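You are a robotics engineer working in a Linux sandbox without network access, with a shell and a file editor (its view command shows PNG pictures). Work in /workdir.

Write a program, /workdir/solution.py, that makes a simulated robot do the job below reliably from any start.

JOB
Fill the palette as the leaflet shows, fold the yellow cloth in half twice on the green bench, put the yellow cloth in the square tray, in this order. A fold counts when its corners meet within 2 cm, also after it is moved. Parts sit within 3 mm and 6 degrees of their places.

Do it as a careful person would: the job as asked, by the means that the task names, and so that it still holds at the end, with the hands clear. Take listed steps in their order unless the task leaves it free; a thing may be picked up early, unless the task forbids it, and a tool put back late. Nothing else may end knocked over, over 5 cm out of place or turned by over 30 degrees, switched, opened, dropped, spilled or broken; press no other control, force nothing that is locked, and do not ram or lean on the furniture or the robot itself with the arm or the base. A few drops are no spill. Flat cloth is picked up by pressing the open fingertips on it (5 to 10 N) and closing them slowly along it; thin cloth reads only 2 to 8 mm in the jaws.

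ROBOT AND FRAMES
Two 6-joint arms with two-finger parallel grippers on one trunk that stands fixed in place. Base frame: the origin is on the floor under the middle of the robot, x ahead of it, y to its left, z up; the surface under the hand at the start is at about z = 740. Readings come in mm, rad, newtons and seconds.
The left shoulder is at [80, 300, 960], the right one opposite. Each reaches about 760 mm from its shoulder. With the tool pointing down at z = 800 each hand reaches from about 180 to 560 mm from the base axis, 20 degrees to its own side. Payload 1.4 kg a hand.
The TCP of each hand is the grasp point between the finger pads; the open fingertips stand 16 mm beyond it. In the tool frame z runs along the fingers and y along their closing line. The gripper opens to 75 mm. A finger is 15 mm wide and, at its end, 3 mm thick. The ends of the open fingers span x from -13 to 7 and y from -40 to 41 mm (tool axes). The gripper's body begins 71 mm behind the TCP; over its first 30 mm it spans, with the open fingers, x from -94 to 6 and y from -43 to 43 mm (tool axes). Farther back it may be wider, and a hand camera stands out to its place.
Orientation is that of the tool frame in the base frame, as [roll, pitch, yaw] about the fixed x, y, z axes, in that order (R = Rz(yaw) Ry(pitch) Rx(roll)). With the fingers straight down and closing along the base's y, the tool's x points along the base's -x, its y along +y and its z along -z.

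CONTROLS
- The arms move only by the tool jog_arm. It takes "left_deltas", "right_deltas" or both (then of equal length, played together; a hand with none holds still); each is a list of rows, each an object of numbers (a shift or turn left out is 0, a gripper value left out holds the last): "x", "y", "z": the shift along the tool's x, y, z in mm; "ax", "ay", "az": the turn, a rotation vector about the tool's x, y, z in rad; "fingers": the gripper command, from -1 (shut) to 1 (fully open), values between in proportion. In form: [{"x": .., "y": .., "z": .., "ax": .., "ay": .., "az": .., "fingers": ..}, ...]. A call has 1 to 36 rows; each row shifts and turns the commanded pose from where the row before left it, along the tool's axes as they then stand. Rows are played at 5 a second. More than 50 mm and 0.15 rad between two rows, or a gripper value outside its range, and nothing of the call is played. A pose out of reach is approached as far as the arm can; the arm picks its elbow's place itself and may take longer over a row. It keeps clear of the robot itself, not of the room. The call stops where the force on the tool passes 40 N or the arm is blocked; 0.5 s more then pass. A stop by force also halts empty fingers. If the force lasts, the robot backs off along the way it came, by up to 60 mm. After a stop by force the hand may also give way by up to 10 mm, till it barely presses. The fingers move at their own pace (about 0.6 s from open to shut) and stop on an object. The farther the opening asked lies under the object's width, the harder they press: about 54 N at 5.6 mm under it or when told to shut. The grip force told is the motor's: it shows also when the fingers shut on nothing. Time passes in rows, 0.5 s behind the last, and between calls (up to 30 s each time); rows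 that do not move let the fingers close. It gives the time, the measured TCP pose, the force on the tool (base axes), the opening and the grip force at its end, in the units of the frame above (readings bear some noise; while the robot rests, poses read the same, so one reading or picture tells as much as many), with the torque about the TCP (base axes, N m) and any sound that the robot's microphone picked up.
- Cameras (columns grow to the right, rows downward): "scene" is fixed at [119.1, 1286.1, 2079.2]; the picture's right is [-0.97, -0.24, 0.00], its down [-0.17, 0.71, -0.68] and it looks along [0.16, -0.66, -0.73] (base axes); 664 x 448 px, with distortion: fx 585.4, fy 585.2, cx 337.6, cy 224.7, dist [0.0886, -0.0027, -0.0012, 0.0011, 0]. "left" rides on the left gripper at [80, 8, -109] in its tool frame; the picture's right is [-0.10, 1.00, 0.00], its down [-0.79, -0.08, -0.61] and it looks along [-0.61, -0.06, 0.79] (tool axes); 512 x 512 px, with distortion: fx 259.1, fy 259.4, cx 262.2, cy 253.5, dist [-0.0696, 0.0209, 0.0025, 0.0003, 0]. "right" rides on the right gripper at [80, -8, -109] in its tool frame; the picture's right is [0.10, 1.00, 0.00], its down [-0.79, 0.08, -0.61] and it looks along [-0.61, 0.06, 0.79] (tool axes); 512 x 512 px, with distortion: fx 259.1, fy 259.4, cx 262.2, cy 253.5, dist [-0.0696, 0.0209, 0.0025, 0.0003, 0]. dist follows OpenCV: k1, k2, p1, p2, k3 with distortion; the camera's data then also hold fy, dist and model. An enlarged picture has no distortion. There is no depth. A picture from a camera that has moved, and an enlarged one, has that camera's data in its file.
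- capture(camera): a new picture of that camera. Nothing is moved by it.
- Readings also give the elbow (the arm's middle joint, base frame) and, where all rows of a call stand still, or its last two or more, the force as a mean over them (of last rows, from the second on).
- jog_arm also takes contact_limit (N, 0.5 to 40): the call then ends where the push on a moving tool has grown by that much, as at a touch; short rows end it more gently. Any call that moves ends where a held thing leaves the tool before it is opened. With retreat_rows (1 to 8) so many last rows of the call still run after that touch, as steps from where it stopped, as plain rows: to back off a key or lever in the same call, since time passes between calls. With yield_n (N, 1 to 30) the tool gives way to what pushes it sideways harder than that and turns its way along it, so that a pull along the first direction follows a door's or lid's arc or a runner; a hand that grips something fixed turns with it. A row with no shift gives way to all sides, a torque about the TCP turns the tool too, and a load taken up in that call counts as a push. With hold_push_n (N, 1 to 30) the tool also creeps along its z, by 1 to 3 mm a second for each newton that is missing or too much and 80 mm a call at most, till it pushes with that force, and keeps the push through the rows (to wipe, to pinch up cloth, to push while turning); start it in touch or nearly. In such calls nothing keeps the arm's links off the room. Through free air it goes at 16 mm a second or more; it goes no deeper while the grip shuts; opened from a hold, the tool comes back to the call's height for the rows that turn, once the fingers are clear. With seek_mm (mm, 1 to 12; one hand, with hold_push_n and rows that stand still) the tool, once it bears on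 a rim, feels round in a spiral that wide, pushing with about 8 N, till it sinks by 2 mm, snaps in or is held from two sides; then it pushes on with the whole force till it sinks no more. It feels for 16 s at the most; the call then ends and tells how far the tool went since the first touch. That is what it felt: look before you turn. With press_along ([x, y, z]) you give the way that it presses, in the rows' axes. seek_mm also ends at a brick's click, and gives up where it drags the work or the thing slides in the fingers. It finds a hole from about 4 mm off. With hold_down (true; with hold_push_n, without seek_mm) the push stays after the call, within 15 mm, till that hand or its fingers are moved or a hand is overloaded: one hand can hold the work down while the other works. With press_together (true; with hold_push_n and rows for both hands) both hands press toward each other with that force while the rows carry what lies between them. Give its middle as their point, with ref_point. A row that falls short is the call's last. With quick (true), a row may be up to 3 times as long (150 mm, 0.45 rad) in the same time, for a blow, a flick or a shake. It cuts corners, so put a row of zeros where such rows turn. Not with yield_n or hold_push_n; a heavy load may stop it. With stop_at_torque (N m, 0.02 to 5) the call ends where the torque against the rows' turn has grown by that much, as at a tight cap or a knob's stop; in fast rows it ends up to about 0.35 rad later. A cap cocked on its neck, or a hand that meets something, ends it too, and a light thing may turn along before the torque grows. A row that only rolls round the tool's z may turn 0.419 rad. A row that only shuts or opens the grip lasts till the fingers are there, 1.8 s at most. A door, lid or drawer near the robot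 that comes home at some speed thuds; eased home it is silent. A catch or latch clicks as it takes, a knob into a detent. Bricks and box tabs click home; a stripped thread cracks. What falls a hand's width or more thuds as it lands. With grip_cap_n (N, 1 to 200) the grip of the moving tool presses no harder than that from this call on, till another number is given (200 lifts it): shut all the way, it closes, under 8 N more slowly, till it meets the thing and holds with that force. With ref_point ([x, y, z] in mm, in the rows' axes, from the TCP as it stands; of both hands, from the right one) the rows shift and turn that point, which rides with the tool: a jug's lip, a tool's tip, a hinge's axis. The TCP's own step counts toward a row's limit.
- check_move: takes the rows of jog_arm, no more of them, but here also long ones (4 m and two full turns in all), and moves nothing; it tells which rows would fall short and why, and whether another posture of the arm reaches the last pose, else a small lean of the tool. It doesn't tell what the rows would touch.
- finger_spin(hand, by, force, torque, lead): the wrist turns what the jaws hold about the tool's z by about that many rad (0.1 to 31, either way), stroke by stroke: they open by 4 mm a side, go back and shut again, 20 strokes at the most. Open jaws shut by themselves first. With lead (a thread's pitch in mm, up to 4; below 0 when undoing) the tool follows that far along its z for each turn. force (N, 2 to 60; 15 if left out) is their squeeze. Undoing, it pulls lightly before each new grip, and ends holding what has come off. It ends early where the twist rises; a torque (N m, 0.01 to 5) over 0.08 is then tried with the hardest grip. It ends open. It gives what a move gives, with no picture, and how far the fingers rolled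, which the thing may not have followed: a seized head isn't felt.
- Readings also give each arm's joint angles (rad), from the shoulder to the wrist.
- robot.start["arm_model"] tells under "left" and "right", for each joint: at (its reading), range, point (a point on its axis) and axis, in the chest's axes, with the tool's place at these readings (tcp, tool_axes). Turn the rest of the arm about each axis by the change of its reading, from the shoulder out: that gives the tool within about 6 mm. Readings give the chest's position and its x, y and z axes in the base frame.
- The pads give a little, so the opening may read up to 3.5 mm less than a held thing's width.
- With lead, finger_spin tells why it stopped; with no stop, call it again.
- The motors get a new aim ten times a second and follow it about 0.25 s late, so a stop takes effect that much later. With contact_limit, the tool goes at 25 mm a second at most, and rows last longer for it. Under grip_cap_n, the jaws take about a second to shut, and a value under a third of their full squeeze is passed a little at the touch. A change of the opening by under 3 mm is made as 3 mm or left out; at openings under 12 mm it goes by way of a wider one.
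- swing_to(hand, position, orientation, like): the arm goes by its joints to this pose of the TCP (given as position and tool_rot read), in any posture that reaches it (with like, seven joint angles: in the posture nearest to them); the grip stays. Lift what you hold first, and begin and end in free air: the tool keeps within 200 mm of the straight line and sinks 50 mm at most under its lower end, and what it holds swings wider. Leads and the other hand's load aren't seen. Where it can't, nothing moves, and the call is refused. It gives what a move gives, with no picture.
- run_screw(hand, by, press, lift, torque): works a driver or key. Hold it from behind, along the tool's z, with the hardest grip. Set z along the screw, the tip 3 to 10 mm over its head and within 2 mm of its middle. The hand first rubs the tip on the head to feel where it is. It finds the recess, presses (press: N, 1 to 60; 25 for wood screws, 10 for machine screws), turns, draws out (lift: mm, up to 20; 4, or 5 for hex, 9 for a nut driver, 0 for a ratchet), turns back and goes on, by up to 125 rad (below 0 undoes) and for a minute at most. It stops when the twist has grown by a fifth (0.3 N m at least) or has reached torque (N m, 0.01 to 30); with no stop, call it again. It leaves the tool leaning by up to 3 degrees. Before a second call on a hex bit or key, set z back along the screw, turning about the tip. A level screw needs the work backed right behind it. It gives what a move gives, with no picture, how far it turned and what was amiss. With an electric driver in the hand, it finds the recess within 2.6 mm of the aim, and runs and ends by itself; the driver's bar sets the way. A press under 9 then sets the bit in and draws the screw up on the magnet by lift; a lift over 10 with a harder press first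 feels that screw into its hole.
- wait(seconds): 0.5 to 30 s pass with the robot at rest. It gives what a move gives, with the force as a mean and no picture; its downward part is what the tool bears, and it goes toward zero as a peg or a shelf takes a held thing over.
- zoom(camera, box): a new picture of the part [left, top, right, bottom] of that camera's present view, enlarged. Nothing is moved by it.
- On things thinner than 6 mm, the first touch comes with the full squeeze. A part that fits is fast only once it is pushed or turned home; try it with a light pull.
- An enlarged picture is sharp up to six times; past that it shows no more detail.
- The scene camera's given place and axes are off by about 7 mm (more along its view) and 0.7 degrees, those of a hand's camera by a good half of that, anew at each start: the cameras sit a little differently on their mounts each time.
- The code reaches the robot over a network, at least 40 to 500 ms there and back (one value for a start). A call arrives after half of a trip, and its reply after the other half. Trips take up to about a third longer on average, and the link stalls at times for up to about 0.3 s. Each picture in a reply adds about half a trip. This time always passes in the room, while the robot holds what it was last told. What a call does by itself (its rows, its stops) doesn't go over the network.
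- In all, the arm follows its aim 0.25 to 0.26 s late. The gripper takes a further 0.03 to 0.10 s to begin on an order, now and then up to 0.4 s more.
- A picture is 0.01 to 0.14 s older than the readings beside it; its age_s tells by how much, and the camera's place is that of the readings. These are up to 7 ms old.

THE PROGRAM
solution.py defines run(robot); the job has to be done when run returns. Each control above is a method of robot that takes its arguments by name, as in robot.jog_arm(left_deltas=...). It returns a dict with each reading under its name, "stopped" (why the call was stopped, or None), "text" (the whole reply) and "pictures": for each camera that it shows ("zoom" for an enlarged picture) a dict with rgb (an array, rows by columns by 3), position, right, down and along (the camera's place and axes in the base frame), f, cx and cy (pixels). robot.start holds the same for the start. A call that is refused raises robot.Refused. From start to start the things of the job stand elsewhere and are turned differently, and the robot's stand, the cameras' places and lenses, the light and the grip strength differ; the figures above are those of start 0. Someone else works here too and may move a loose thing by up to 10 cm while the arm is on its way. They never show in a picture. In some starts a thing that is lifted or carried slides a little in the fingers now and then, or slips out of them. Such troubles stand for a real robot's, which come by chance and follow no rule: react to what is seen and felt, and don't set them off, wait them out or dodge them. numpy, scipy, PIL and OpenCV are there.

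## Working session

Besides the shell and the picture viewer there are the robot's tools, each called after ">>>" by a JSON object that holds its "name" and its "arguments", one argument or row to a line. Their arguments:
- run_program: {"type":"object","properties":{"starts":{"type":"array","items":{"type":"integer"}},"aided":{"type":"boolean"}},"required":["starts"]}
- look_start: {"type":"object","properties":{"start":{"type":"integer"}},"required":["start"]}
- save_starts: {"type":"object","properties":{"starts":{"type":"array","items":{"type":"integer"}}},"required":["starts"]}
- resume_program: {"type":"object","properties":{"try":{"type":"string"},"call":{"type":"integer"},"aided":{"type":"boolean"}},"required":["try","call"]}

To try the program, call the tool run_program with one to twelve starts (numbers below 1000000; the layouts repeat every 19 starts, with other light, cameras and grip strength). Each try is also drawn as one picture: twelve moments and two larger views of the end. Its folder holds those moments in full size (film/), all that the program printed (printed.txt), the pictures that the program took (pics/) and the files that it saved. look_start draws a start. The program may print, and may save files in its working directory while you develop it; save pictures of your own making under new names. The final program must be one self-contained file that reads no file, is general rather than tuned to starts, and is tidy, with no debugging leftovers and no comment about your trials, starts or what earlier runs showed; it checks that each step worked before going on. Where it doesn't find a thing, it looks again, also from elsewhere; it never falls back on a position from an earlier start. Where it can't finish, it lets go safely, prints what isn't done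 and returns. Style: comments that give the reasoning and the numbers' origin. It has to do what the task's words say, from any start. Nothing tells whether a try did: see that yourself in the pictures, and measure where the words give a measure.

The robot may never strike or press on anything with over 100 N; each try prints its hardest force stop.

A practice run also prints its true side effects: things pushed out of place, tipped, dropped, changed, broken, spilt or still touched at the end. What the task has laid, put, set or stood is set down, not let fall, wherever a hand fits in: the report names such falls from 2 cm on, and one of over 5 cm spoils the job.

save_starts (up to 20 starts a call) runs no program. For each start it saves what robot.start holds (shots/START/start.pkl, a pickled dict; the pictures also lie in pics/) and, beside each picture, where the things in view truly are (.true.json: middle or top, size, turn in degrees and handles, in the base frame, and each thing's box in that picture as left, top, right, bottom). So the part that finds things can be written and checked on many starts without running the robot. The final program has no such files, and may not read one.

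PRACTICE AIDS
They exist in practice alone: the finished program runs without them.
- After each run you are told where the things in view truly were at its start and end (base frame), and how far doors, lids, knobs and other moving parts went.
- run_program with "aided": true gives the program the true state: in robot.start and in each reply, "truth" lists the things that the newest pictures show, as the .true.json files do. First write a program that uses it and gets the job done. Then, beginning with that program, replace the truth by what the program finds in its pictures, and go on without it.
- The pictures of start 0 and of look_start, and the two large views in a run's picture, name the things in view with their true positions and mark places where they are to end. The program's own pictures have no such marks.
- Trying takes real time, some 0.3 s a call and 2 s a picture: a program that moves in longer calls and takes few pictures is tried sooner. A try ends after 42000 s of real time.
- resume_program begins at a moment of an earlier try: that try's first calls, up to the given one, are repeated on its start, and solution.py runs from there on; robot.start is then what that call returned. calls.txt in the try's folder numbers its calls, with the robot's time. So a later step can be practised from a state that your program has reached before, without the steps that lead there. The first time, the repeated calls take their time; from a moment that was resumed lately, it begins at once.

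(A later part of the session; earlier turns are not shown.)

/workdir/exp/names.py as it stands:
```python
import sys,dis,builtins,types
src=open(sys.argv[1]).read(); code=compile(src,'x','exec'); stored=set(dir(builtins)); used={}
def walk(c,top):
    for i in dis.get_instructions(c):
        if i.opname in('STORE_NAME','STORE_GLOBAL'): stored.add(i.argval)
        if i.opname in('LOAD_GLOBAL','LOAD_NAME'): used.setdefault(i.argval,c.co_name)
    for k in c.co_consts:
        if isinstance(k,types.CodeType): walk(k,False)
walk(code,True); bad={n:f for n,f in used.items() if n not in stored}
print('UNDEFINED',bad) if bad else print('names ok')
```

```bash
cd /workdir && wc -l src/*.py && cat src/70_fold.py
```

```text
   357 src/10_base.py
   163 src/20_view.py
   246 src/30_calib.py
   270 src/35_bench.py
   225 src/40_pans.py
   319 src/45_fill.py
    49 src/50_tray.py
   188 src/60_clothsee.py
   551 src/70_fold.py
  2368 total


# ------------------------------------------------------------------ spreading and folding the cloth

PRESS = 7.0   # N, within the 5 to 10 that flat cloth needs
BEYOND = 6.0  # the outer finger stands on the bench this far beyond the cloth, and ploughs its rim into the jaws
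ASIDE = 25.0  # an edge is held this far from its corner
FLAP = {"left": 29.0, "right": 23.0}  # so much cloth lies ahead of the jaws once it has unrolled from them
STAGGER = 4.0  # the top layer is laid this far to the left, for in the second fold it has the shorter way
LAYER = 1.0   # the cloth's thickness under a finger
ONE_LAYER = 2.85  # a loop of one layer reads 1.6 to 2.8 mm in the jaws
PARTINGS = np.array([level(angle) for angle in np.pi / 2 + 0.15 * np.arange(-8, 9)])
# More lean toward the other hand, and lean away from the robot.
EASINGS = sorted(((lean, out) for lean in np.arange(-5, 8) / 10 for out in np.arange(10) / 10), key=lambda easing: abs(easing[0]) + easing[1])


def extents(arm, T):
    """How far a hand, its wrist and its shoulder reach toward the other arm's side, for each of the PARTINGS."""
    wrist = apply(arm.read_of(T), -WRIST_TO_TCP)
    along = arm.side * np.vstack([apply(T, hand_points(42)), wrist, arm.base]) @ PARTINGS.T
    along[-2:] -= 75  # with a gap of 35 mm, the wrists stay 10 mm farther apart than the robot demands
    return -along.min(0)


class Hold:
    """Where the fingertips are to stand at an end of the cloth, and along which heading the jaws close there."""

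    def __init__(self, end, turn):
        """At a flat corner they plough the edge that leaves its diagonal at `turn`; anything else they take from both sides."""
        self.end = end
        self.lean = self.floor = None  # the hand's lean, and the fingertips' height as read on the bench
        if end.flat:
            self.opening, self.aside, self.across, self.along = 36.0, ASIDE, heading(end.inward) - turn, level(heading(end.inward) + turn)
        else:
            self.opening, self.aside, self.across, self.along = 44.0, 13.0, heading(end.inward) + np.pi / 2, end.inward
        self.tips = end.point + self.along * self.aside + level(self.across) * (self.opening / 2 - BEYOND) * end.flat

    def moved_by(self, view):
        """How far from its place a picture from close by shows the end; None if it isn't there."""
        end = self.end
        last = outermost(view, end.point + UP * end.height, -end.inward, 32)
        if last is not None and not end.flat:
            places = yellow_near(view, last, 36) - last
            aside = places[places @ end.inward < 17] @ level(self.across)
            last = last + level(self.across) * (aside.min() + aside.max()) / 2
            self.opening = np.clip(np.ptp(aside) + 14, 34, 56)
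        return None if last is None else at_height(last - end.point, 0)


class TopHold(Hold):
    """A hold on the top layer alone, well behind a near corner of the doubled cloth."""

    def __init__(self, corner, along, onward):
        self.end, self.along, self.across = End(corner, onward, 0), along, heading(onward)
        self.opening, self.tips = 36.0, corner + along * 30 + onward * 50

    def moved_by(self, view):
        return np.zeros(3)


class Folder:
    """Spreads the cloth between palette and tray, folds it twice and lays it in the tray."""

    def __init__(self, rig, palette):
        self.rig, self.palette = rig, palette
        self.bench = self.tray = self.tray_home = self.cloth = None
        self.place = None  # the middle of the spread cloth
        self.hem = None    # the x of the folded cloth's near edge
        self.line = None   # the y midway between the hands that hold it
        self.holds = {}
        self.used = []     # places where the jaws have just let go of the cloth

    # ---- making room

    def make_room(self):
        """Chooses where the cloth is to lie, and slides the tray to the right of that place."""
        for _ in range(3):
            bench = self.bench = survey(self.rig, self.palette)
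            self.tray = find_tray(bench.views)
            self.tray_home = self.tray if self.tray_home is None else self.tray_home
            points = bench.grid.points(BENCH)
            self.hem = max(bench.near + 35, 285)  # nearer than that, a hand's camera meets the robot
            x, y = points[..., 0], points[..., 1]
            off_tray = np.abs(apply(inverse(self.tray), points)[..., :2]).max(2) > TRAY_HALF + 25
            board = ndimage.binary_opening(bench.wood & off_tray & (bench.to_cloth > 12), iterations=4)
            left_end = y[(bench.palette | board) & (x > 240) & (x < self.hem + SIDE) & (y > 0)].min(initial=400)
            # The tray's middle stays 50 mm from the bench's end, which pictures show up to 15 mm too far out.
            last, apart = bench.right_end + 65, TRAY_HALF + 75 + SIDE / 2
            middle = min(left_end - SIDE / 2 - 10, 65)
            # Where the leaflet stands close, the open cloth has to lie nearer than the folded one.
            far = bench.far[abs(y[:, 0] - middle) < SIDE / 2].min()
            self.place = np.array([np.clip(far - SIDE - 10, max(bench.near + 35, 245), self.hem) + SIDE / 2, middle, BENCH])
            goal = pose([self.hem + 86, max(last, min(middle - apart, self.tray[1, 3])), TRAY_FLOOR])
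            note('room', self.place, 'tray', self.tray[:3, 3], round(heading(self.tray[:3, 0]), 2), 'goal', goal[:3, 3], 'true', TRUTH['square tray']['centre'], 'end', round(bench.right_end))  #dev
            if norm(goal[:3, 3] - self.tray[:3, 3]) < 20 and abs(heading(self.tray[:3, 0])) < 0.12:
                return
            slide_tray(self.rig, bench, self.tray, goal)
        raise Disturbed("the tray doesn't make way")

    # ---- taking hold

    def ways_to(self, arm, hold):
        """The poses, each with its cost, in which the fingers come down on a hold beside the palette and the tray."""
        ways = []
        for turn in (0, 0.2, -0.2) if hold.end.flat else (0, 0.3, -0.3, 0.6, -0.6, 0.9, -0.9):
            for cost, T in stances(self.bench, arm, hold.tips, hold.across + turn):
                fingers = apply(T, finger_points(hold.opening))
                on_palette = within(*apply(inverse(self.palette), fingers).T[:2], np.add(PALETTE_HALF, 3))
                on_wall = abs(np.abs(apply(inverse(self.tray), fingers)[:, :2]).max(1) - TRAY_HALF + 3) < 8
                if not (on_palette | on_wall).any():
                    ways.append((cost + 0.9 * abs(turn), T))
        return ways

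    def grips_for(self, holds):
        """The cheapest stances ({arm: pose}) for holds ({arm: Hold}) that leave a gap between the hands, or None."""
        arms, costs, poses = self.rig.arms, [], []
        tips = [holds[arm].tips if arm in holds else tips_of(arm.pose) for arm in arms]
        for arm in arms:
            # Each hand has to face the other one, or the edge between them twists.
            line = unit(tips[1] - tips[0]) * arm.side
            ways = [(cost, T) for cost, T in self.ways_to(arm, holds[arm]) if level(yaw_of(T)) @ line > -0.2] if arm in holds else [(0, arm.pose)]
            costs.append([cost for cost, _ in ways])
            poses.append([T for _, T in ways])
        if not all(poses):
            return None
        reach = [np.array([extents(arm, T) for T in each]) for arm, each in zip(arms, poses)]
        cost = np.add.outer(*costs)
        cost[(reach[0][:, None] + reach[1][None]).min(2) > -35] = np.inf
        best = np.unravel_index(cost.argmin(), cost.shape)
        return {arm: each[index] for arm, each, index in zip(arms, poses, best) if arm in holds} if cost[best] < np.inf else None

    def pairs(self):
        """Pairs of ends, the likeliest neighbouring corners first: (holds, 1 if the cloth lies on the robot's side of them, else -1)."""
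        cloth, pairs = self.cloth, []
        ends = cloth.ends()
        for left, right in ((a, b) for a in ends for b in ends if a.point[1] > b.point[1] + 60):
            line = right.point - left.point
            beyond = np.mean((cloth.points - left.point) @ np.cross(UP, line) > 0)
            # Neighbours are at most a side apart, and have most of the cloth on one side of their line.
            cost = 3.5 * max(0, min(beyond, 1 - beyond) - 0.2) + 4 * (norm(line) > SIDE + 25) - norm(line) / 180
            cost += 1.2 * max(0, abs(heading(line) + np.pi / 2) - 0.4)
            # A pleat or twist that was held only falls out when the cloth hangs from its other ends.
            cost += sum(0.9 * any(norm(end.point - point) < 70 for point in self.used) - end.merit for end in (left, right))
            way = 1 if beyond < 0.5 else -1
            # Laid down away from the robot, the cloth turns its untouched corners to the hands.
            pairs.append((cost - 0.25 * way, {self.rig.left: Hold(left, way * np.pi / 4), self.rig.right: Hold(right, -way * np.pi / 4)}, way))
        return [pair[1:] for pair in sorted(pairs, key=lambda pair: pair[0])]

    def catch(self, arm, T, hold):
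        """Pinches an end of the cloth, after a close look at it, till the jaws hold it."""
        rig = self.rig
        for _ in range(3):
            rig.move(arm, above(arm, BENCH + 40, T), opening=hold.opening)
            moved = hold.moved_by(rig.look(arm, hold.end.point, 140))
            note('  sight', arm.name, hold.end.flat, hold.end.point, moved, 'true', min(own() - hold.end.point, key=norm), 'log', len(LOG) - 1)  #dev
            if moved is None:
                self.used.append(hold.end.point)
                raise Disturbed("the cloth isn't where it was")
            hold.tips, hold.end.point = hold.tips + moved, hold.end.point + moved
            T = (self.grips_for({arm: hold}) or {arm: eased(arm, shifted(T, moved))})[arm]
            if norm(rot_vector(T[:3, :3].T @ arm.pose[:3, :3])) > 0.2:
                rig.move(arm, above(arm, BENCH + 40, T))
            pinch(rig, arm, T, hold.opening, PRESS)
            slid, w0 = tips_of(arm.pose) - tips_of(T), arm.width  #dev
            hold.floor, hold.aside = tips_of(arm.pose)[2], (tips_of(arm.pose) - hold.end.point) @ hold.along
            rig.play({arm: [above(arm, BENCH + 22, arm.pose)]}, step=10)
            note('  pinch', arm.name, 'slid', slid, 'w', w0, arm.width, 'lean', round(np.arccos(-T[2, 2]), 2), 'yaw', round(yaw_of(T) / DEG), 'held', min(apply(inverse(arm.pose), own()), key=norm))  #dev
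            if arm.width > 1.2:
                hold.lean = np.arcsin(T[:3, 2] @ level(yaw_of(T)))
                self.holds[arm] = hold
                return
            rig.fingers([arm], 30, 2)
            rig.move(arm, above(arm, BENCH + 40, arm.pose), step=15)
            hold.tips, hold.opening = hold.tips + (level(hold.across) if hold.end.flat else hold.end.inward) * 3, hold.opening + 6
        raise Disturbed("the jaws don't catch the cloth")

    def take(self, holds):
        """Brings the hands in from their own sides and takes the holds, the doubtful one first; tells whether they get at them."""
        grips = self.grips_for(holds)
        if grips is None:
            return False
        note('TAKE', [(a.name, bool(h.end.flat), round(float(h.end.merit), 1), int(norm(own() - h.end.point).argmin()), round(norm(own() - h.end.point).min())) for a, h in holds.items()])  #dev
        wide = {arm: arm.within_reach(shifted(T, [0, arm.side * 50, 110])) for arm, T in grips.items()}
        self.rig.move_both({arm: [above(arm), wide[arm], above(arm, BENCH + 70, T)] for arm, T in grips.items()}, opening=40)
        for arm in sorted(grips, key=lambda arm: holds[arm].end.flat):
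            self.catch(arm, grips[arm], holds[arm])
        return True

    def let_go(self, arms, opening=30):
        self.rig.fingers(arms, opening, 2)
        self.rig.move_both({arm: [above(arm, tips_of(arm.pose)[2] + 45, arm.pose)] for arm in arms}, step=20)

    def put_down(self):
        """After a mishap: lowers what the hands still hold onto the middle of the bench, and lets go of it."""
        rig = self.rig
        holding = [arm for arm in rig.arms if arm.opening == 0 and arm.width > 0.3 and tips_of(arm.pose)[2] > BENCH + 60]
        if holding:
            half = np.clip(self.span() / 2, 120, 135) if len(holding) == 2 else 0
            if len(holding) == 1:
                rig.fingers([rig.other(holding[0])], 30, 2)
                step_aside(rig, rig.other(holding[0]), 150)
            rig.play({arm: [arm.within_reach(leaning(arm, self.place + [x, arm.side * half, up], -arm.side * (np.pi / 2 if half else 0), 0.03))
                            for x, up in ((-100, 240), (60, 25))] for arm in holding}, step=30)
        rig.fingers(rig.arms, 30, 2)
        for arm in sorted(rig.arms, key=lambda arm: -tips_of(arm.pose)[2]):
            step_aside(rig, arm, 50)

    def span(self):
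        return norm(tips_of(self.rig.left.pose) - tips_of(self.rig.right.pose))

    def offset(self):
        """How far the middle of the held edge lies to the left of the point midway between the hands."""
        return sum(arm.side * hold.aside for arm, hold in self.holds.items()) / 2

    def holding(self, arm, tips, along=0.0):
        """A hand's pose with the cloth between it and the other one; the held edge is square to the heading `along`."""
        for more, out in EASINGS:
            T = on_tips(tips, rot_y(-out) @ hand_down(along - arm.side * np.pi / 2, max(self.holds[arm].lean, 0.1) + more))
            if self.bench.allows(arm, T, BENCH + 38, 0.05, 0) and extents(arm, T)[len(PARTINGS) // 2] + arm.side * self.line < -17:
                return T
        raise Disturbed("the cloth's place is out of reach")

    def carry(self, half, *stations, step=25, **options):
        """Both hands go through stations (x, height over the bench), `half` to each side of the line."""
        self.rig.move_both({arm: [self.holding(arm, np.array([x, self.line + arm.side * half, BENCH + up])) for x, up in stations]
                            for arm in self.rig.arms}, step=step, loaded=True, **options)
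        if min(arm.width for arm in self.rig.arms) < 0.3:
            raise Disturbed("the cloth slipped out of a hand")

    def hang(self, x):
        """Lifts the cloth clear of the bench and draws its held edge out; gives half the distance between the hands."""
        rig, holds = self.rig, self.holds.values()
        self.line = self.place[1] - self.offset()
        # Between two flat corners the edge's length is known, and it needn't be pulled taut.
        most = SIDE / 2 + (3 - np.mean([hold.aside for hold in holds])) * all(hold.end.flat for hold in holds)
        half = np.clip(self.span() / 2 - 8, 80, most)
        middle = np.mean([tips_of(arm.pose) for arm in rig.arms], axis=0)
        rig.move_both({arm: [above(arm, BENCH + 70, arm.pose)] for arm in rig.arms}, step=25)
< truncated lines 250-334 >
...place[0] - 100 * way)
        # An edge that falls short of its length has a pleat in one of the grips.
        if clean and half + np.mean([hold.aside for hold in self.holds.values()]) > SIDE / 2 - 10 and self.fold_once(half):
            return True
        self.lay_out(half, way)
        return False

    # ---- the first fold

    def sight_hem(self, guesses, reach):
        """The hem's corners ({arm: point}); None if one isn't there."""
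        inward = unit(np.subtract(*guesses.values()))
        corners = {arm: self.sight_corner(arm, guess, inward * arm.side, np.cross(inward, UP), reach) for arm, guess in guesses.items()}
        return None if any(corner is None for corner in corners.values()) else corners

    def over_hem(self, corners, half, *stations, step=20):
        """Both hands take their corners through stations (how far these are short of the hem's corners, height over the bench)."""
        left, right = self.rig.arms
        along = heading(corners[left] - corners[right]) - np.pi / 2
        middle = (corners[left] + corners[right]) / 2
        paths = {arm: [self.holding(arm, at_height(middle, hold.floor) + rot_z(along) @ [short + FLAP[arm.name], arm.side * half - self.offset() + STAGGER, up], along)
                       for short, up in stations] for arm, hold in self.holds.items()}
        self.rig.move_both(paths, step=step)
        return {arm: path[-1] for arm, path in paths.items()}

    def lay_hem(self, half):
        """Lays the lower half of the hanging cloth away from the robot, and comes back over it; gives the hem's corners or None."""
        arms, hem = self.rig.arms, self.hem
        self.swing(half, hem, 1, (160, 155))
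        self.carry(half, (hem + 215, 100), (hem + 185, 112), (hem + 148, 110), step=24)
        report('  back')  #dev
        corners = self.sight_hem({arm: np.array([hem + 5, self.place[1] + arm.side * SIDE / 2, BENCH]) for arm in arms}, 60)
        if corners is None:
            return None
        line = corners[arms[0]] - corners[arms[1]]
        if abs(norm(line) - SIDE) > 18 or abs(line[0]) > 55:
            note('  bad hem', line)  #dev
            return None
        # Cloth doesn't slide on cloth, so the fold has to roll to its place while the upper half is still in the air.
        self.over_hem(corners, half, (60, 98), (40, 74))
        report('  near')  #dev
        return self.sight_hem(corners, 36) or corners

    def let_unroll(self, poses, way):
        """Lets go of borders with the fingers pointing ahead, so that their loops open before their rims touch down."""
        rig = self.rig
        poses = {arm: pitched(T, -way, 0.6) for arm, T in poses.items()}
        rig.move_both({arm: [T] for arm, T in poses.items()}, step=12)
        rig.settle(poses, 2, 2)
        report('  over'); note('   tips', [tips_of(arm.pose) for arm in rig.arms], 'floor', [round(self.holds[a].floor) for a in rig.arms])  #dev
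        # The hind finger stands while the jaws open.
        poses = {arm: shifted(T, T[:3, 1] * np.sign(T[:3, 1] @ way) * 18) for arm, T in poses.items()}
        rig.move_both({arm: [T] for arm, T in poses.items()}, step=18, opening=40)
        rig.move_both({arm: [shifted(T, -T[:3, 2] * 30), above(arm, BENCH + 65, shifted(T, -T[:3, 2] * 30))] for arm, T in poses.items()}, step=15)

    def fold_once(self, half):
        """Lays the lower half of the hanging cloth on the bench and the upper half onto it; tells whether it could."""
        rig = self.rig
        TAG[0] = 'fold1'  #dev
        for _ in range(2):
            corners = self.lay_hem(half)
            if corners:
                break
            self.carry(half, (self.hem + 140, 200), (self.hem + 20, SIDE + 20), step=35)
            rig.wait(1.0)
        else:
            return False
        self.let_unroll(self.over_hem(corners, half, (20, 44), (9, 25), (0, 8), step=14), np.cross(UP, unit(corners[rig.left] - corners[rig.right])))
        report('DROPPED')  #dev
        self.corners = corners
        return True

    def unfold(self):
        """Takes the doubled cloth up by its top layer, and lays it out with the other edge toward the robot."""
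        frame = self.cloth.frame()
        way = unit(frame[3] - frame[0])
        if not self.take({arm: TopHold(corner, -way * arm.side, np.cross(way, UP)) for arm, corner in zip(self.rig.arms, (frame[3], frame[0]))}):
            raise Disturbed("the hands can't get at the cloth")
        self.lay_out(self.hang(self.place[0] - 100), 1)

    # ---- the second fold, and the tray

    def sideways(self, arm, tips, way, pitch=0.0, lean=0.0):
        """A hand's pose with the jaws closing along `way`, and pitched toward it; more, or leant outward, where the reach needs it."""
        for more, out in EASINGS:
            T = pitched(on_tips(tips, hand_down(heading(way) - np.pi / 2, lean + out)), way, pitch + arm.side * more)
            if more >= 0 and self.bench.allows(arm, T, BENCH + 33, 0.05, 24):
                return T
        raise Disturbed("a point is out of reach")

    def ploughing(self, arm, rim, way, opening, lean):
        """The level stance from which a hand ploughs a rim; it is turned, and at last leant, where the reach needs it."""
        for more, turn in sorted(((more, turn) for more in np.arange(14) / 20 for turn in np.arange(4) / 10), key=lambda each: each[0] + 0.4 * each[1]):
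            closing = level(heading(way) + turn)
            T = on_tips(rim + closing * (opening / 2 - BEYOND - 4 * turn), hand_down(heading(closing) - np.pi / 2, lean + more))
            stroke = [pitched(shifted(T, closing * go + UP * up), -closing, tilt) for go, up, tilt in ((0, -8, 0.05), (0, 14, 0.05), (opening / 3, 0, 0.17))]
            if all(self.bench.allows(arm, each, BENCH + 10, 0.03, opening) for each in stroke):
                return T
        raise Disturbed("the cloth's rim is out of reach")

    def plough(self, arm, corner, along, way, opening, layers, least, lean=0.0):
        """Takes all layers at the cloth's right edge, `along` it from a corner, till the jaws read `least`; `way` points into the cloth.

        Gives the corner's place, on the flat cloth, from the line that the jaws hold.
        """
        rig = self.rig
        for _ in range(3):
            rig.move(arm, above(arm, BENCH + 45, self.ploughing(arm, corner + along, way, opening, lean)), opening=opening)
            view = rig.look(arm, corner + along, 200)
            if norm(along) > 0:
                corner = outermost(view, corner, -unit(way + unit(along)), 45)
            rim = None if corner is None else outermost(view, corner + along, -way, 40, 8)
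            if rim is None:
                raise Disturbed("the cloth isn't where it was")
            corner = at_height(corner, BENCH)
            corner = corner + way * ((rim - corner) @ way)
            note('  rim', arm.name, 'corner', corner, 'log', len(LOG) - 1); before = own()  #dev
            T = self.ploughing(arm, corner + along, way, opening, lean)
            # The cloth stays with the inner finger from where that comes down.
            down = DEV_SHOVE(rig, arm, T, opening, LAYER * layers)
            held = at_height(corner - tips_of(down) - down[:3, 1] * opening / 2, 0)
            note('  PLOUGH', arm.name, opening, 'w', arm.width, 'down', tips_of(down) - tips_of(T), 'slid', tips_of(arm.pose) - tips_of(down), 'lean', round(np.arccos(-T[2, 2]), 2), round(yaw_of(T), 2), (own() - before)[IDX].astype(int).tolist(), 'corner', held[:2], 'held', DEV_HELD(arm))  #dev
            rig.play({arm: [above(arm, tips_of(arm.pose)[2] + 14, arm.pose)]}, step=10)
            if arm.width > least:
                return held, tips_of(down)[2]
            self.let_go([arm])
            opening += 4
        raise Disturbed("the jaws don't catch the cloth")

    def sight_corner(self, arm, guess, way, onward, reach):
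        """Where a corner of the cloth would lie if it were flat, from its two edges; these run back from it against `way` and along `onward`."""
        view = self.rig.look(arm, guess + (onward - way) * 20, 230)
        tip = outermost(view, guess, unit(way - onward), reach)
        if tip is None:
            return None
        edges = [outermost(view, tip + along * 40, out, 35, 6) for along, out in ((-way, -onward), (onward, way))]
        note('   sight', arm.name, 'tip', tip, 'edges', edges, 'true', min(own(), key=lambda p: norm(p - tip) + p[2]), 'log', len(LOG) - 1)  #dev
        hem, side = (tip if edge is None else edge for edge in edges)
        return at_height(hem + way * ((side - hem) @ way), BENCH)

    def fold_again(self):
        """Turns the right half of the doubled cloth over onto the left half, like a page; gives the place of the corners.

        The left hand takes the two corners: it can end with its fingers pointing back along the
        page, which then slides out of them without a bend. The right hand takes the first fold's end.
        """
        rig, frame = self.rig, self.cloth.frame()
        left, right = rig.arms
        way = unit(frame[2] + frame[3] - frame[0] - frame[1])
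        far = np.cross(way, UP)
        rig.move_both({left: [above(left), self.sideways(left, frame[0] + way * 60 + far * 30 + UP * 110, way)],
                       right: [above(right), self.sideways(right, frame[1] - way * 130 + UP * 110, way, 0, -0.3)]}, opening=40)
        corner, floor = self.plough(left, frame[0], far * DEV_ALONG, way, DEV_BITE, 2, 1.5)
        starts = {left: at_height(tips_of(left.pose), BENCH)}
        rig.move(left, self.sideways(left, starts[left] + way * 15 + UP * 32, way, 0.15), step=12)
        report('  lifted'); note('   held', DEV_HELD(left)); rig.look(left, starts[left] + corner * 0.6, 130)  #dev
        # Pitched to the left, this hand makes room for the other one.
        rig.move(left, self.sideways(left, starts[left] + way * 32 + UP * 38, way, DEV_ROOM), step=12)
        report('  pitched')  #dev
        end, _ = self.plough(right, frame[1], -far * 24, way, 38, 2, 1.2, DEV_LEAN_R)
        starts[right] = at_height(tips_of(right.pose), BENCH)
        # From the corners to each hand, once the page lies flat.
        holds = {left: way * (corner @ way + DEV_FLAP2) - far * (corner @ far)}
        holds[right] = way * (end @ way - 4) + far * ((starts[right] - starts[left] + holds[left]) @ far)
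        # How each hand is pitched and leant, at the start and at the end.
        turns = {left: np.array([(DEV_ROOM, 0.0), (DEV_PITCH, 0.0)]), right: np.array([(-0.3, DEV_LEAN_R), (-0.6, 0.1)])}
        lower = frame[3]

        def over(short, up):
            """The hands' poses `short` of where the cloth in their jaws would end on the lower corners."""
            share = 1 - short / (SIDE - 64)
            return {arm: self.sideways(arm, start + share * (lower + holds[arm] - start) + UP * max(up, 26 * (arm is right)), way,
                                       *turns[arm][0] + share * (turns[arm][1] - turns[arm][0])) for arm, start in starts.items()}

        def go(*stations, step=22):
            rig.move_both({arm: [over(*station)[arm] for station in stations] for arm in rig.arms}, step=step)
            if min(left.width, right.width) < 1:
                raise Disturbed("the cloth slipped out of a hand")

        go((210, 60), step=15)
        report('  up'); note('   held', DEV_HELD(left)); rig.look(left, starts[left] + corner, 200)  #dev
        # The fold rolls only one way, so the page stays slack till the lower corners have been seen.
        go((170, 92), (125, 104), (80, 100))
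        seen = self.sight_corner(left, lower, way, far, 50)
        report('  close'); note('   lower', lower, 'seen', seen, 'holds', holds[left][:2], 'held', DEV_HELD(left))  #dev
        lower = lower if seen is None else seen
        go((55, 92), (37, 72), (19, 44), (8, 27), (0, DEV_H2), step=14)
        rig.settle(over(0, DEV_H2), 2, 2)
        report('  over'); note('   tips', [tips_of(arm.pose) for arm in rig.arms], 'pitch %.2f %.2f' % (left.pose[:3, 2] @ way, right.pose[:3, 2] @ way), 'floor', round(floor)); rig.look(left, lower, 180)  #dev
        # The hind finger stands while the jaws open, and the fold's end unrolls ahead of it.
        T = right.within_reach(shifted(right.pose, right.pose[:3, 1] * 18))
        rig.move(right, T, step=9, opening=40)
        rig.move(right, right.within_reach(shifted(T, UP * 45 - way * 15)), right.within_reach(shifted(T, UP * 90 - way * 110)), step=20)
        report('  right off')  #dev
        T = shifted(left.pose, -left.pose[:3, 1] * 7)
        rig.move(left, T, step=7, opening=17)
        rig.move(left, shifted(T, way * 34 + UP * 12), shifted(T, way * 50 + UP * 50), step=10)
        report('  free'); rig.look(left, lower, 180)  #dev
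        rig.move_both({left: [above(left, BENCH + 100)], right: [above(right), parked(right)]})
        return lower

    def smooth(self, arm, corner, outward):
        """Brushes a corner that stands up down from inside, and presses the kink behind it flat."""
        rig = self.rig
        T = stance(self.bench, arm, corner - outward * 24, heading(outward))
        if T is None:
            return
        back = shifted(T, -outward * 35)
        rig.move(arm, above(arm, BENCH + 60), arm.within_reach(shifted(back, UP * 60)), opening=0)
        rig.move(arm, shifted(back, UP * 24), shifted(T, UP * 14), step=14)
        rig.send({arm: [row([0] * 3, [0] * 3, 0)] * 7}, hold_push_n=DEV_PAT, press_along=(-UP @ T[:3, :3]).tolist())
        arm.aim = arm.read
        report('  patting'); note('   tips', tips_of(arm.pose))  #dev
        rig.move(arm, above(arm, BENCH + 60, arm.pose), step=20)

    def put_in_tray(self):
        """Takes the folded cloth by its last fold, where no corner is, and draws it over the tray's wall."""
        rig, arm, frame = self.rig, self.rig.right, self.cloth.frame()
        way, across = unit(frame[2] + frame[3] - frame[0] - frame[1]), self.tray[:3, 1]
        rig.move_both({rig.left: [above(rig.left), parked(rig.left)], arm: [above(arm), self.sideways(arm, (frame[0] + frame[1]) / 2 + UP * 110, way)]})
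        self.plough(arm, (frame[0] + frame[1]) / 2, np.zeros(3), way, 46, 4, 4.4)
        start = at_height(tips_of(arm.pose), BENCH)
        rig.move(arm, *[self.sideways(arm, start + way * along + UP * up, way, -0.3) for along, up in DEV_LIFT], step=18)
        report('  lifted'); scene_at(rig, start + UP * 50, 380)  #dev
        for tag, stations in zip(('  wall', '  inside', '  laid'), DEV_WAY):
            rig.move(arm, *[self.sideways(arm, self.tray[:3, 3] + across * along + UP * up, across, -0.3) for along, up in stations], step=20)
            report(tag); scene_at(rig, tips_of(arm.pose) + [0, 40, -30], 330)  #dev
        note('   tips', tips_of(arm.pose), 'tray', self.tray[:3, 3], TRUTH['square tray']['centre'], 'w', arm.width)  #dev
        self.let_go([arm], 26)
```

```bash
cd /workdir && cat exp/e32.py && cat exp/cl.py && cat exp/dev.py && cat mk.sh && cat exp/f2.sh
```

```text
ORDER=[19,6,9,7,2,10,4,21,25,14,26,28]; N=ORDER.index(START) if START in ORDER else int(os.environ.get('N',0))
DEV_N=4.5; DEV_MU=0.45; DEV_BITE=[34,40][N%2]; DEV_ALONG=[24,30][N//2%2]; DEV_FLAP2=2; DEV_H2=14; DEV_PITCH=0.8; DEV_ROOM=float(os.environ.get('ROOM',0.6)); DEV_LEAN_R=float(os.environ.get('LR',-0.2)); DEV_PAT=4
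DEV_LIFT=[[(-10,34)],[(0,50),(0,95)],[(20,60),(55,120),(70,150)]][N%3]
DEV_WAY=[[[(150,52),(90,55)],[(-10,50)],[(-35,42),(-58,15)]],[[(150,95),(60,98)],[(-5,90)],[(-35,55),(-56,15)]],[[(150,150),(70,150)],[(40,140),(15,112)],[(-22,65),(-55,15)]]][N%3]
def DEV_LOOK(rig,arm): pass
def DEV_SHOVE(rig,arm,T,opening,thick):
    if N in (3,4,8,9) and arm is rig.left: return shove(rig,arm,T,opening,thick+0.3)
    return pinch(rig,arm,T,opening,PRESS+2,level(yaw_of(T)+np.pi/2),thick)
def main(rig,pal):
    LIMIT[:]=[rig.robot.time+650,3,time.time()-T0+2300]; F=Folder(rig,pal); L,R=rig.arms; I=lambda D:np.round(D).astype(int).tolist(); now=lambda:('call',rig.robot.calls,round(time.time()-T0))
    TAG[0]='room'; F.make_room(); mid=F.bench.grid.points(BENCH)[F.bench.cloth].mean(0); dev_clear(F)
    if not spread_and_fold(F,mid,4): print('not flat'); return
    TAG[0]='check1'; rig.move_both({a:[above(a,BENCH+80)] for a in rig.arms})
    for a,(i,j) in zip(rig.arms,((0,1),(3,2))):
        inspect(F,a,F.corners[a],level(np.pi-a.side*np.pi/4)); C=own()[IDX]
        if norm(C[i]-C[j])>14:
            F.smooth(a,F.corners[a],level(np.pi-a.side*np.pi/4)); report('PAT1'); inspect(F,a,F.corners[a],level(np.pi-a.side*np.pi/4))
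    mid=at_height([F.hem+80,F.place[1]],BENCH); c=see(F,mid); D=report('FOLD1'); print('rounds',ROUND[0],'fold1',I(D[:2]),*now())
    if D[1]>45: return
    TAG[0]='fold2'; low=F.fold_again(); TAG[0]='stack'; inspect(F,L,low,level(0.75*np.pi)); D=report('FOLD2'); print('fold2',I(D[-1]),*now())
    if D[-1]>60: return
    F.smooth(L,low,level(0.75*np.pi)); D=report('PAT2'); inspect(F,L,low,level(0.75*np.pi)); c=see(F,low+[75,-75,0]); print('pat',I(D[-1]),c.lies_as(SIDE/2,SIDE/2))
    TAG[0]='tray'; F.put_in_tray(); rig.move(R,above(R)); print('tray',I(report('TRAY')[-1]),*now())
    TAG[0]='intray'; hover(rig,F.bench,R,F.tray[:3,3],330); rig.look(R,F.tray[:3,3],300); inspect(F,R,stack(),level(0.75*np.pi))
def report(tag):
    C=own(); t=TRUTH['yellow cloth']; D=sorted(norm(C[i]-C[j]) for i in range(4) for j in range(i))
    note(tag,C.astype(int).tolist(),'d',np.round(D).astype(int),t['lies_open'],t['top_z'])
    return D
def DEV_PANS(points):
    return np.any([norm(points[...,:2]-t['centre'][:2])<18 for k,t in TRUTH.items() if 'paint' in k],axis=0)
def see(F,mid):
    F.cloth=c=see_cloth(F.rig,mid); f=c.frame(); report('SEEN')
    note('  area %.2f'%(c.area/SIDE**2),c.whole,norm(f-np.roll(f,1,0)),'call',F.rig.robot.calls,'log',len(LOG),'t',F.rig.robot.time)
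    for k in c.corners: note('    ',k.point[:2],'h %.0f doubt %.1f true %.0f'%(k.height,k.doubt,norm(own()[:,:2]-k.point[:2]).min()))
    return c
import json
RNG=np.random.default_rng(START+1000*int(os.path.basename(os.getcwd())[:3]) if START>=0 else 0)
def DEV_PINCH(layers,corner):
    o,w=[[(-6,42),(8,32),(8,44)],[(-10,46),(8,40)],None,[(-12,62),(8,50)]][layers-1][RNG.integers(3 if layers==1 else 2)]
    return o,w,float(RNG.choice([5,9]))
def DEV_TRIAL(arm,corner,point,inward,**k):
    C=own(); s=np.sign(arm.pose[:3,1]@inward) or 1; H=apply(inverse(arm.pose),C)*[1,s,1]; H=H[np.argsort(norm(H))][:k['layers']]
    k=dict(k,tag=TAG[0],arm=arm.name[0],x=point[0],y=point[1],doubt=corner.doubt,w1=arm.width,log=len(LOG)-1)
    k={a:(round(float(b),1) if not isinstance(b,str) else b) for a,b in k.items()}; k['held']=H.round().astype(int).tolist()
    print(json.dumps(k),file=open('trials.txt','a')); note('  pinch',k['arm'],k['outer'],k['open'],k['force'],'w',k['w0'],k['w1'],k['held'])
class TrueCorner:
    def __init__(s,p,mid): s.point=at_height(p,BENCH); s.inward=unit(at_height(mid-p,0)); s.height=0; s.doubt=0
def true_flat():
    C=own(); S=norm(C-np.roll(C,1,0)); m=C.mean(0)
    if S.min()<275 or TRUTH['yellow cloth']['lies_open']<0.92 or C[:,2].max()>756: return None
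    C=sorted(C,key=lambda c:heading(c-m))
    return [TrueCorner(c,m) for c in C] if abs(heading(C[1]-C[0]))<0.3 else None


# ---- dev helpers
import pickle,time,os,traceback
np.set_printoptions(precision=1,suppress=True,linewidth=200)
LOG=[]; TAG=['']; TRUTH={}; LIMIT=[900,3,3000]; TROUBLES=[0]; T0=time.time()
class Spy:
    def __init__(s,robot): s.r=robot; s.start=robot.start; s.Refused=robot.Refused; s.time=robot.start.get('time',0); s.note(robot.start); s.last=robot.start
    def note(s,r):
        for t in r.get('truth') or []:
            if 'centre' in t: TRUTH[t['name']]=t
        s.time=r.get('time',s.time); s.last=r
        if 'time' in r: s.reading=r
    def __getattr__(s,n):
        f=getattr(s.r,n)
        def g(**k):
            s.calls=s.__dict__.get('calls',0)+1
            if s.time-s.start.get('time',0)>LIMIT[0] or time.time()-T0>LIMIT[2]: raise KeyboardInterrupt('watchdog time')
            if TROUBLES[0]>LIMIT[1]: raise KeyboardInterrupt('watchdog troubles')
            r=f(**k); s.note(r)
            if 'time' in r and 'yellow cloth' in TRUTH: print(s.calls,TAG[0],r['time'],r['left_position'],r['right_position'],r['left_gripper_width'],r['right_gripper_width'],r['left_ft_force'][2],r['right_ft_force'][2],TRUTH['yellow cloth']['own_corners'],file=open('trace.txt','a'))
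            odd=[x for x in r if len(x)>22 and 'joint' not in x and 'times' not in x]
            if odd or r.get('stopped'): note('  call',s.calls,n,r.get('stopped'),[(x,r[x]) for x in odd])
            return r
        return g
_look=Rig.look
def look(self,arm,*a):
    v=_look(self,arm,*a)
    LOG.append(dict(cam=arm.name,tag=TAG[0],pic=dict(rgb=v.rgb,f=v.focal[0],fy=v.focal[1],cx=v.centre[0],cy=v.centre[1],dist=v.dist),read=v.read,width=v.width,errors=arm.errors.copy(),given=arm.given_mount,wb=arm.white_balance,
        truth={k:dict(t) for k,t in TRUTH.items()},time=self.robot.time,call=self.robot.__dict__.get('calls',0),poses={a.name:a.pose for a in self.arms},widths={a.name:a.width for a in self.arms}))
    v.index=len(LOG)-1
    return v
Rig.look=look
class Jpg:
    def __init__(s,a): s.b=cv2.imencode('.jpg',np.ascontiguousarray(a),[cv2.IMWRITE_JPEG_QUALITY,96,cv2.IMWRITE_JPEG_SAMPLING_FACTOR,cv2.IMWRITE_JPEG_SAMPLING_FACTOR_444])[1]
    def __reduce__(s): return cv2.imdecode,(s.b,1)
def save(**k): pickle.dump([dict(l,pic=dict(l['pic'],rgb=Jpg(l['pic']['rgb']))) for l in LOG],open('log.pkl','wb')); pickle.dump(k,open('state.pkl','wb'))
def true_pose(name):
    t=TRUTH[name]; return pose(t['centre'],rot_z(t['yaw']*DEG))
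START=int(os.path.basename(os.getcwd()).split('start')[-1].split('_')[0]) if 'start' in os.path.basename(os.getcwd()) else -1
def setup(robot,fresh=False):
    "rig with the calibration cached for this start"
    robot=Spy(robot); f=f'/workdir/cal/{START}.pkl'
    if os.path.exists(f) and not fresh:
        c=pickle.load(open(f,'rb'))
        if 'left' not in robot.start.get('pictures',{}) or 'right' not in robot.start['pictures']:
            robot.start=dict(robot.wait(seconds=.5)); robot.start['pictures']={n:dict(p,rgb=np.zeros((512,512,3),'u1')) for n,p in c['pics'].items()}
        rig=Rig(robot)
        for a in rig.arms: a.given_mount=c[a.name]['given']; a.set_errors(c[a.name]['errors']); a.white_balance=c[a.name]['wb']
        return rig,c['pal']
    rig=Rig(robot); TAG[0]='cal'; pal=calibrate(rig)
    pics={n:{k:v for k,v in robot.start['pictures'][n].items() if k!='rgb'} for n in ('left','right')}
    c={a.name:dict(given=a.given_mount,errors=a.errors,wb=a.white_balance) for a in rig.arms}|dict(pal=pal,pics=pics)
    pickle.dump(c,open('cal.pkl','wb'))
    try: pickle.dump(c,open(f,'wb'))
    except Exception as e: print('cannot cache',e)
    return rig,pal
def scene(rig,box=None,tag=None):
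    p=(rig.robot.capture(camera='scene')['pictures']['scene'] if box is None else rig.robot.zoom(camera='scene',box=box)['pictures']['zoom'])
    LOG.append(dict(cam='scene',tag=tag or TAG[0],pic=p,truth={k:dict(t) for k,t in TRUTH.items()},time=rig.robot.time,call=rig.robot.calls))
def scene_at(rig,p,size=500,tag=None):
    c=rig.robot.start['pictures'].get('scene') or pickle.load(open(f'/workdir/shots/{START}/start.pkl','rb'))['pictures']['scene']
    q=apply(inverse(camera_pose(c)),p); u=q[:2]/q[2]*c['f']+[c['cx'],c['cy']]; h=size/2/q[2]*c['f']
    u=np.clip(u,h,[664-h,448-h]); scene(rig,[int(u[0]-h),int(u[1]-h),int(u[0]+h),int(u[1]+h)],tag)
def own(): return np.array(TRUTH['yellow cloth']['own_corners'])
def run(robot):
    t0=time.time(); rig=None
    try:
        rig,pal=setup(robot); main(rig,pal)
    except (Exception,KeyboardInterrupt) as e:
        tb=traceback.extract_tb(e.__traceback__); print('EXC',repr(e)[:150],[(f.name,f.lineno) for f in tb][1:])
    finally:
        save(**STATE); print('real',round(time.time()-t0),rig and rig.robot.time)
STATE={}
def note(*a):
    TROUBLES[0]+=str(a[0]).startswith('TROUBLE'); print(*a,file=open('notes.txt','a'))
def pan_errs(pans):
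    o=[]
    for p in pans:
        tn=min([k for k in TRUTH if 'paint' in k],key=lambda k:norm(p.middle-TRUTH[k]['centre'])); u=TRUTH[tn]
        o.append(f"{p.hue}/{tn.split()[0]} {p.middle-u['centre']} {np.arccos(p.pose[2,2])/DEG:.0f}/{u['tilt']} {p.shade:.2f}")
    return o
#!/bin/sh
# dev build: sources + dev helpers + experiment
cd /workdir; cat src/[1-8]*.py exp/dev.py exp/cl.py "$@" > solution.py; python3 exp/names.py solution.py
#!/bin/sh
# fold-2 notes: f2.sh RUN starts...
r=$1; shift; for s in "$@"; do echo "== $s"; awk '/^FOLD1/{buf=""} {buf=buf"\n"$0} END{print buf}' /workdir/runs/${r}_start$s/notes.txt | grep -v -e "shove w" -e "rim " -e "doubt" -e area -e SEEN -e '^$' -e '^  free' | sed 's/ log [0-9]*//; s/array//g; s/  */ /g' | cut -c1-190; done
```

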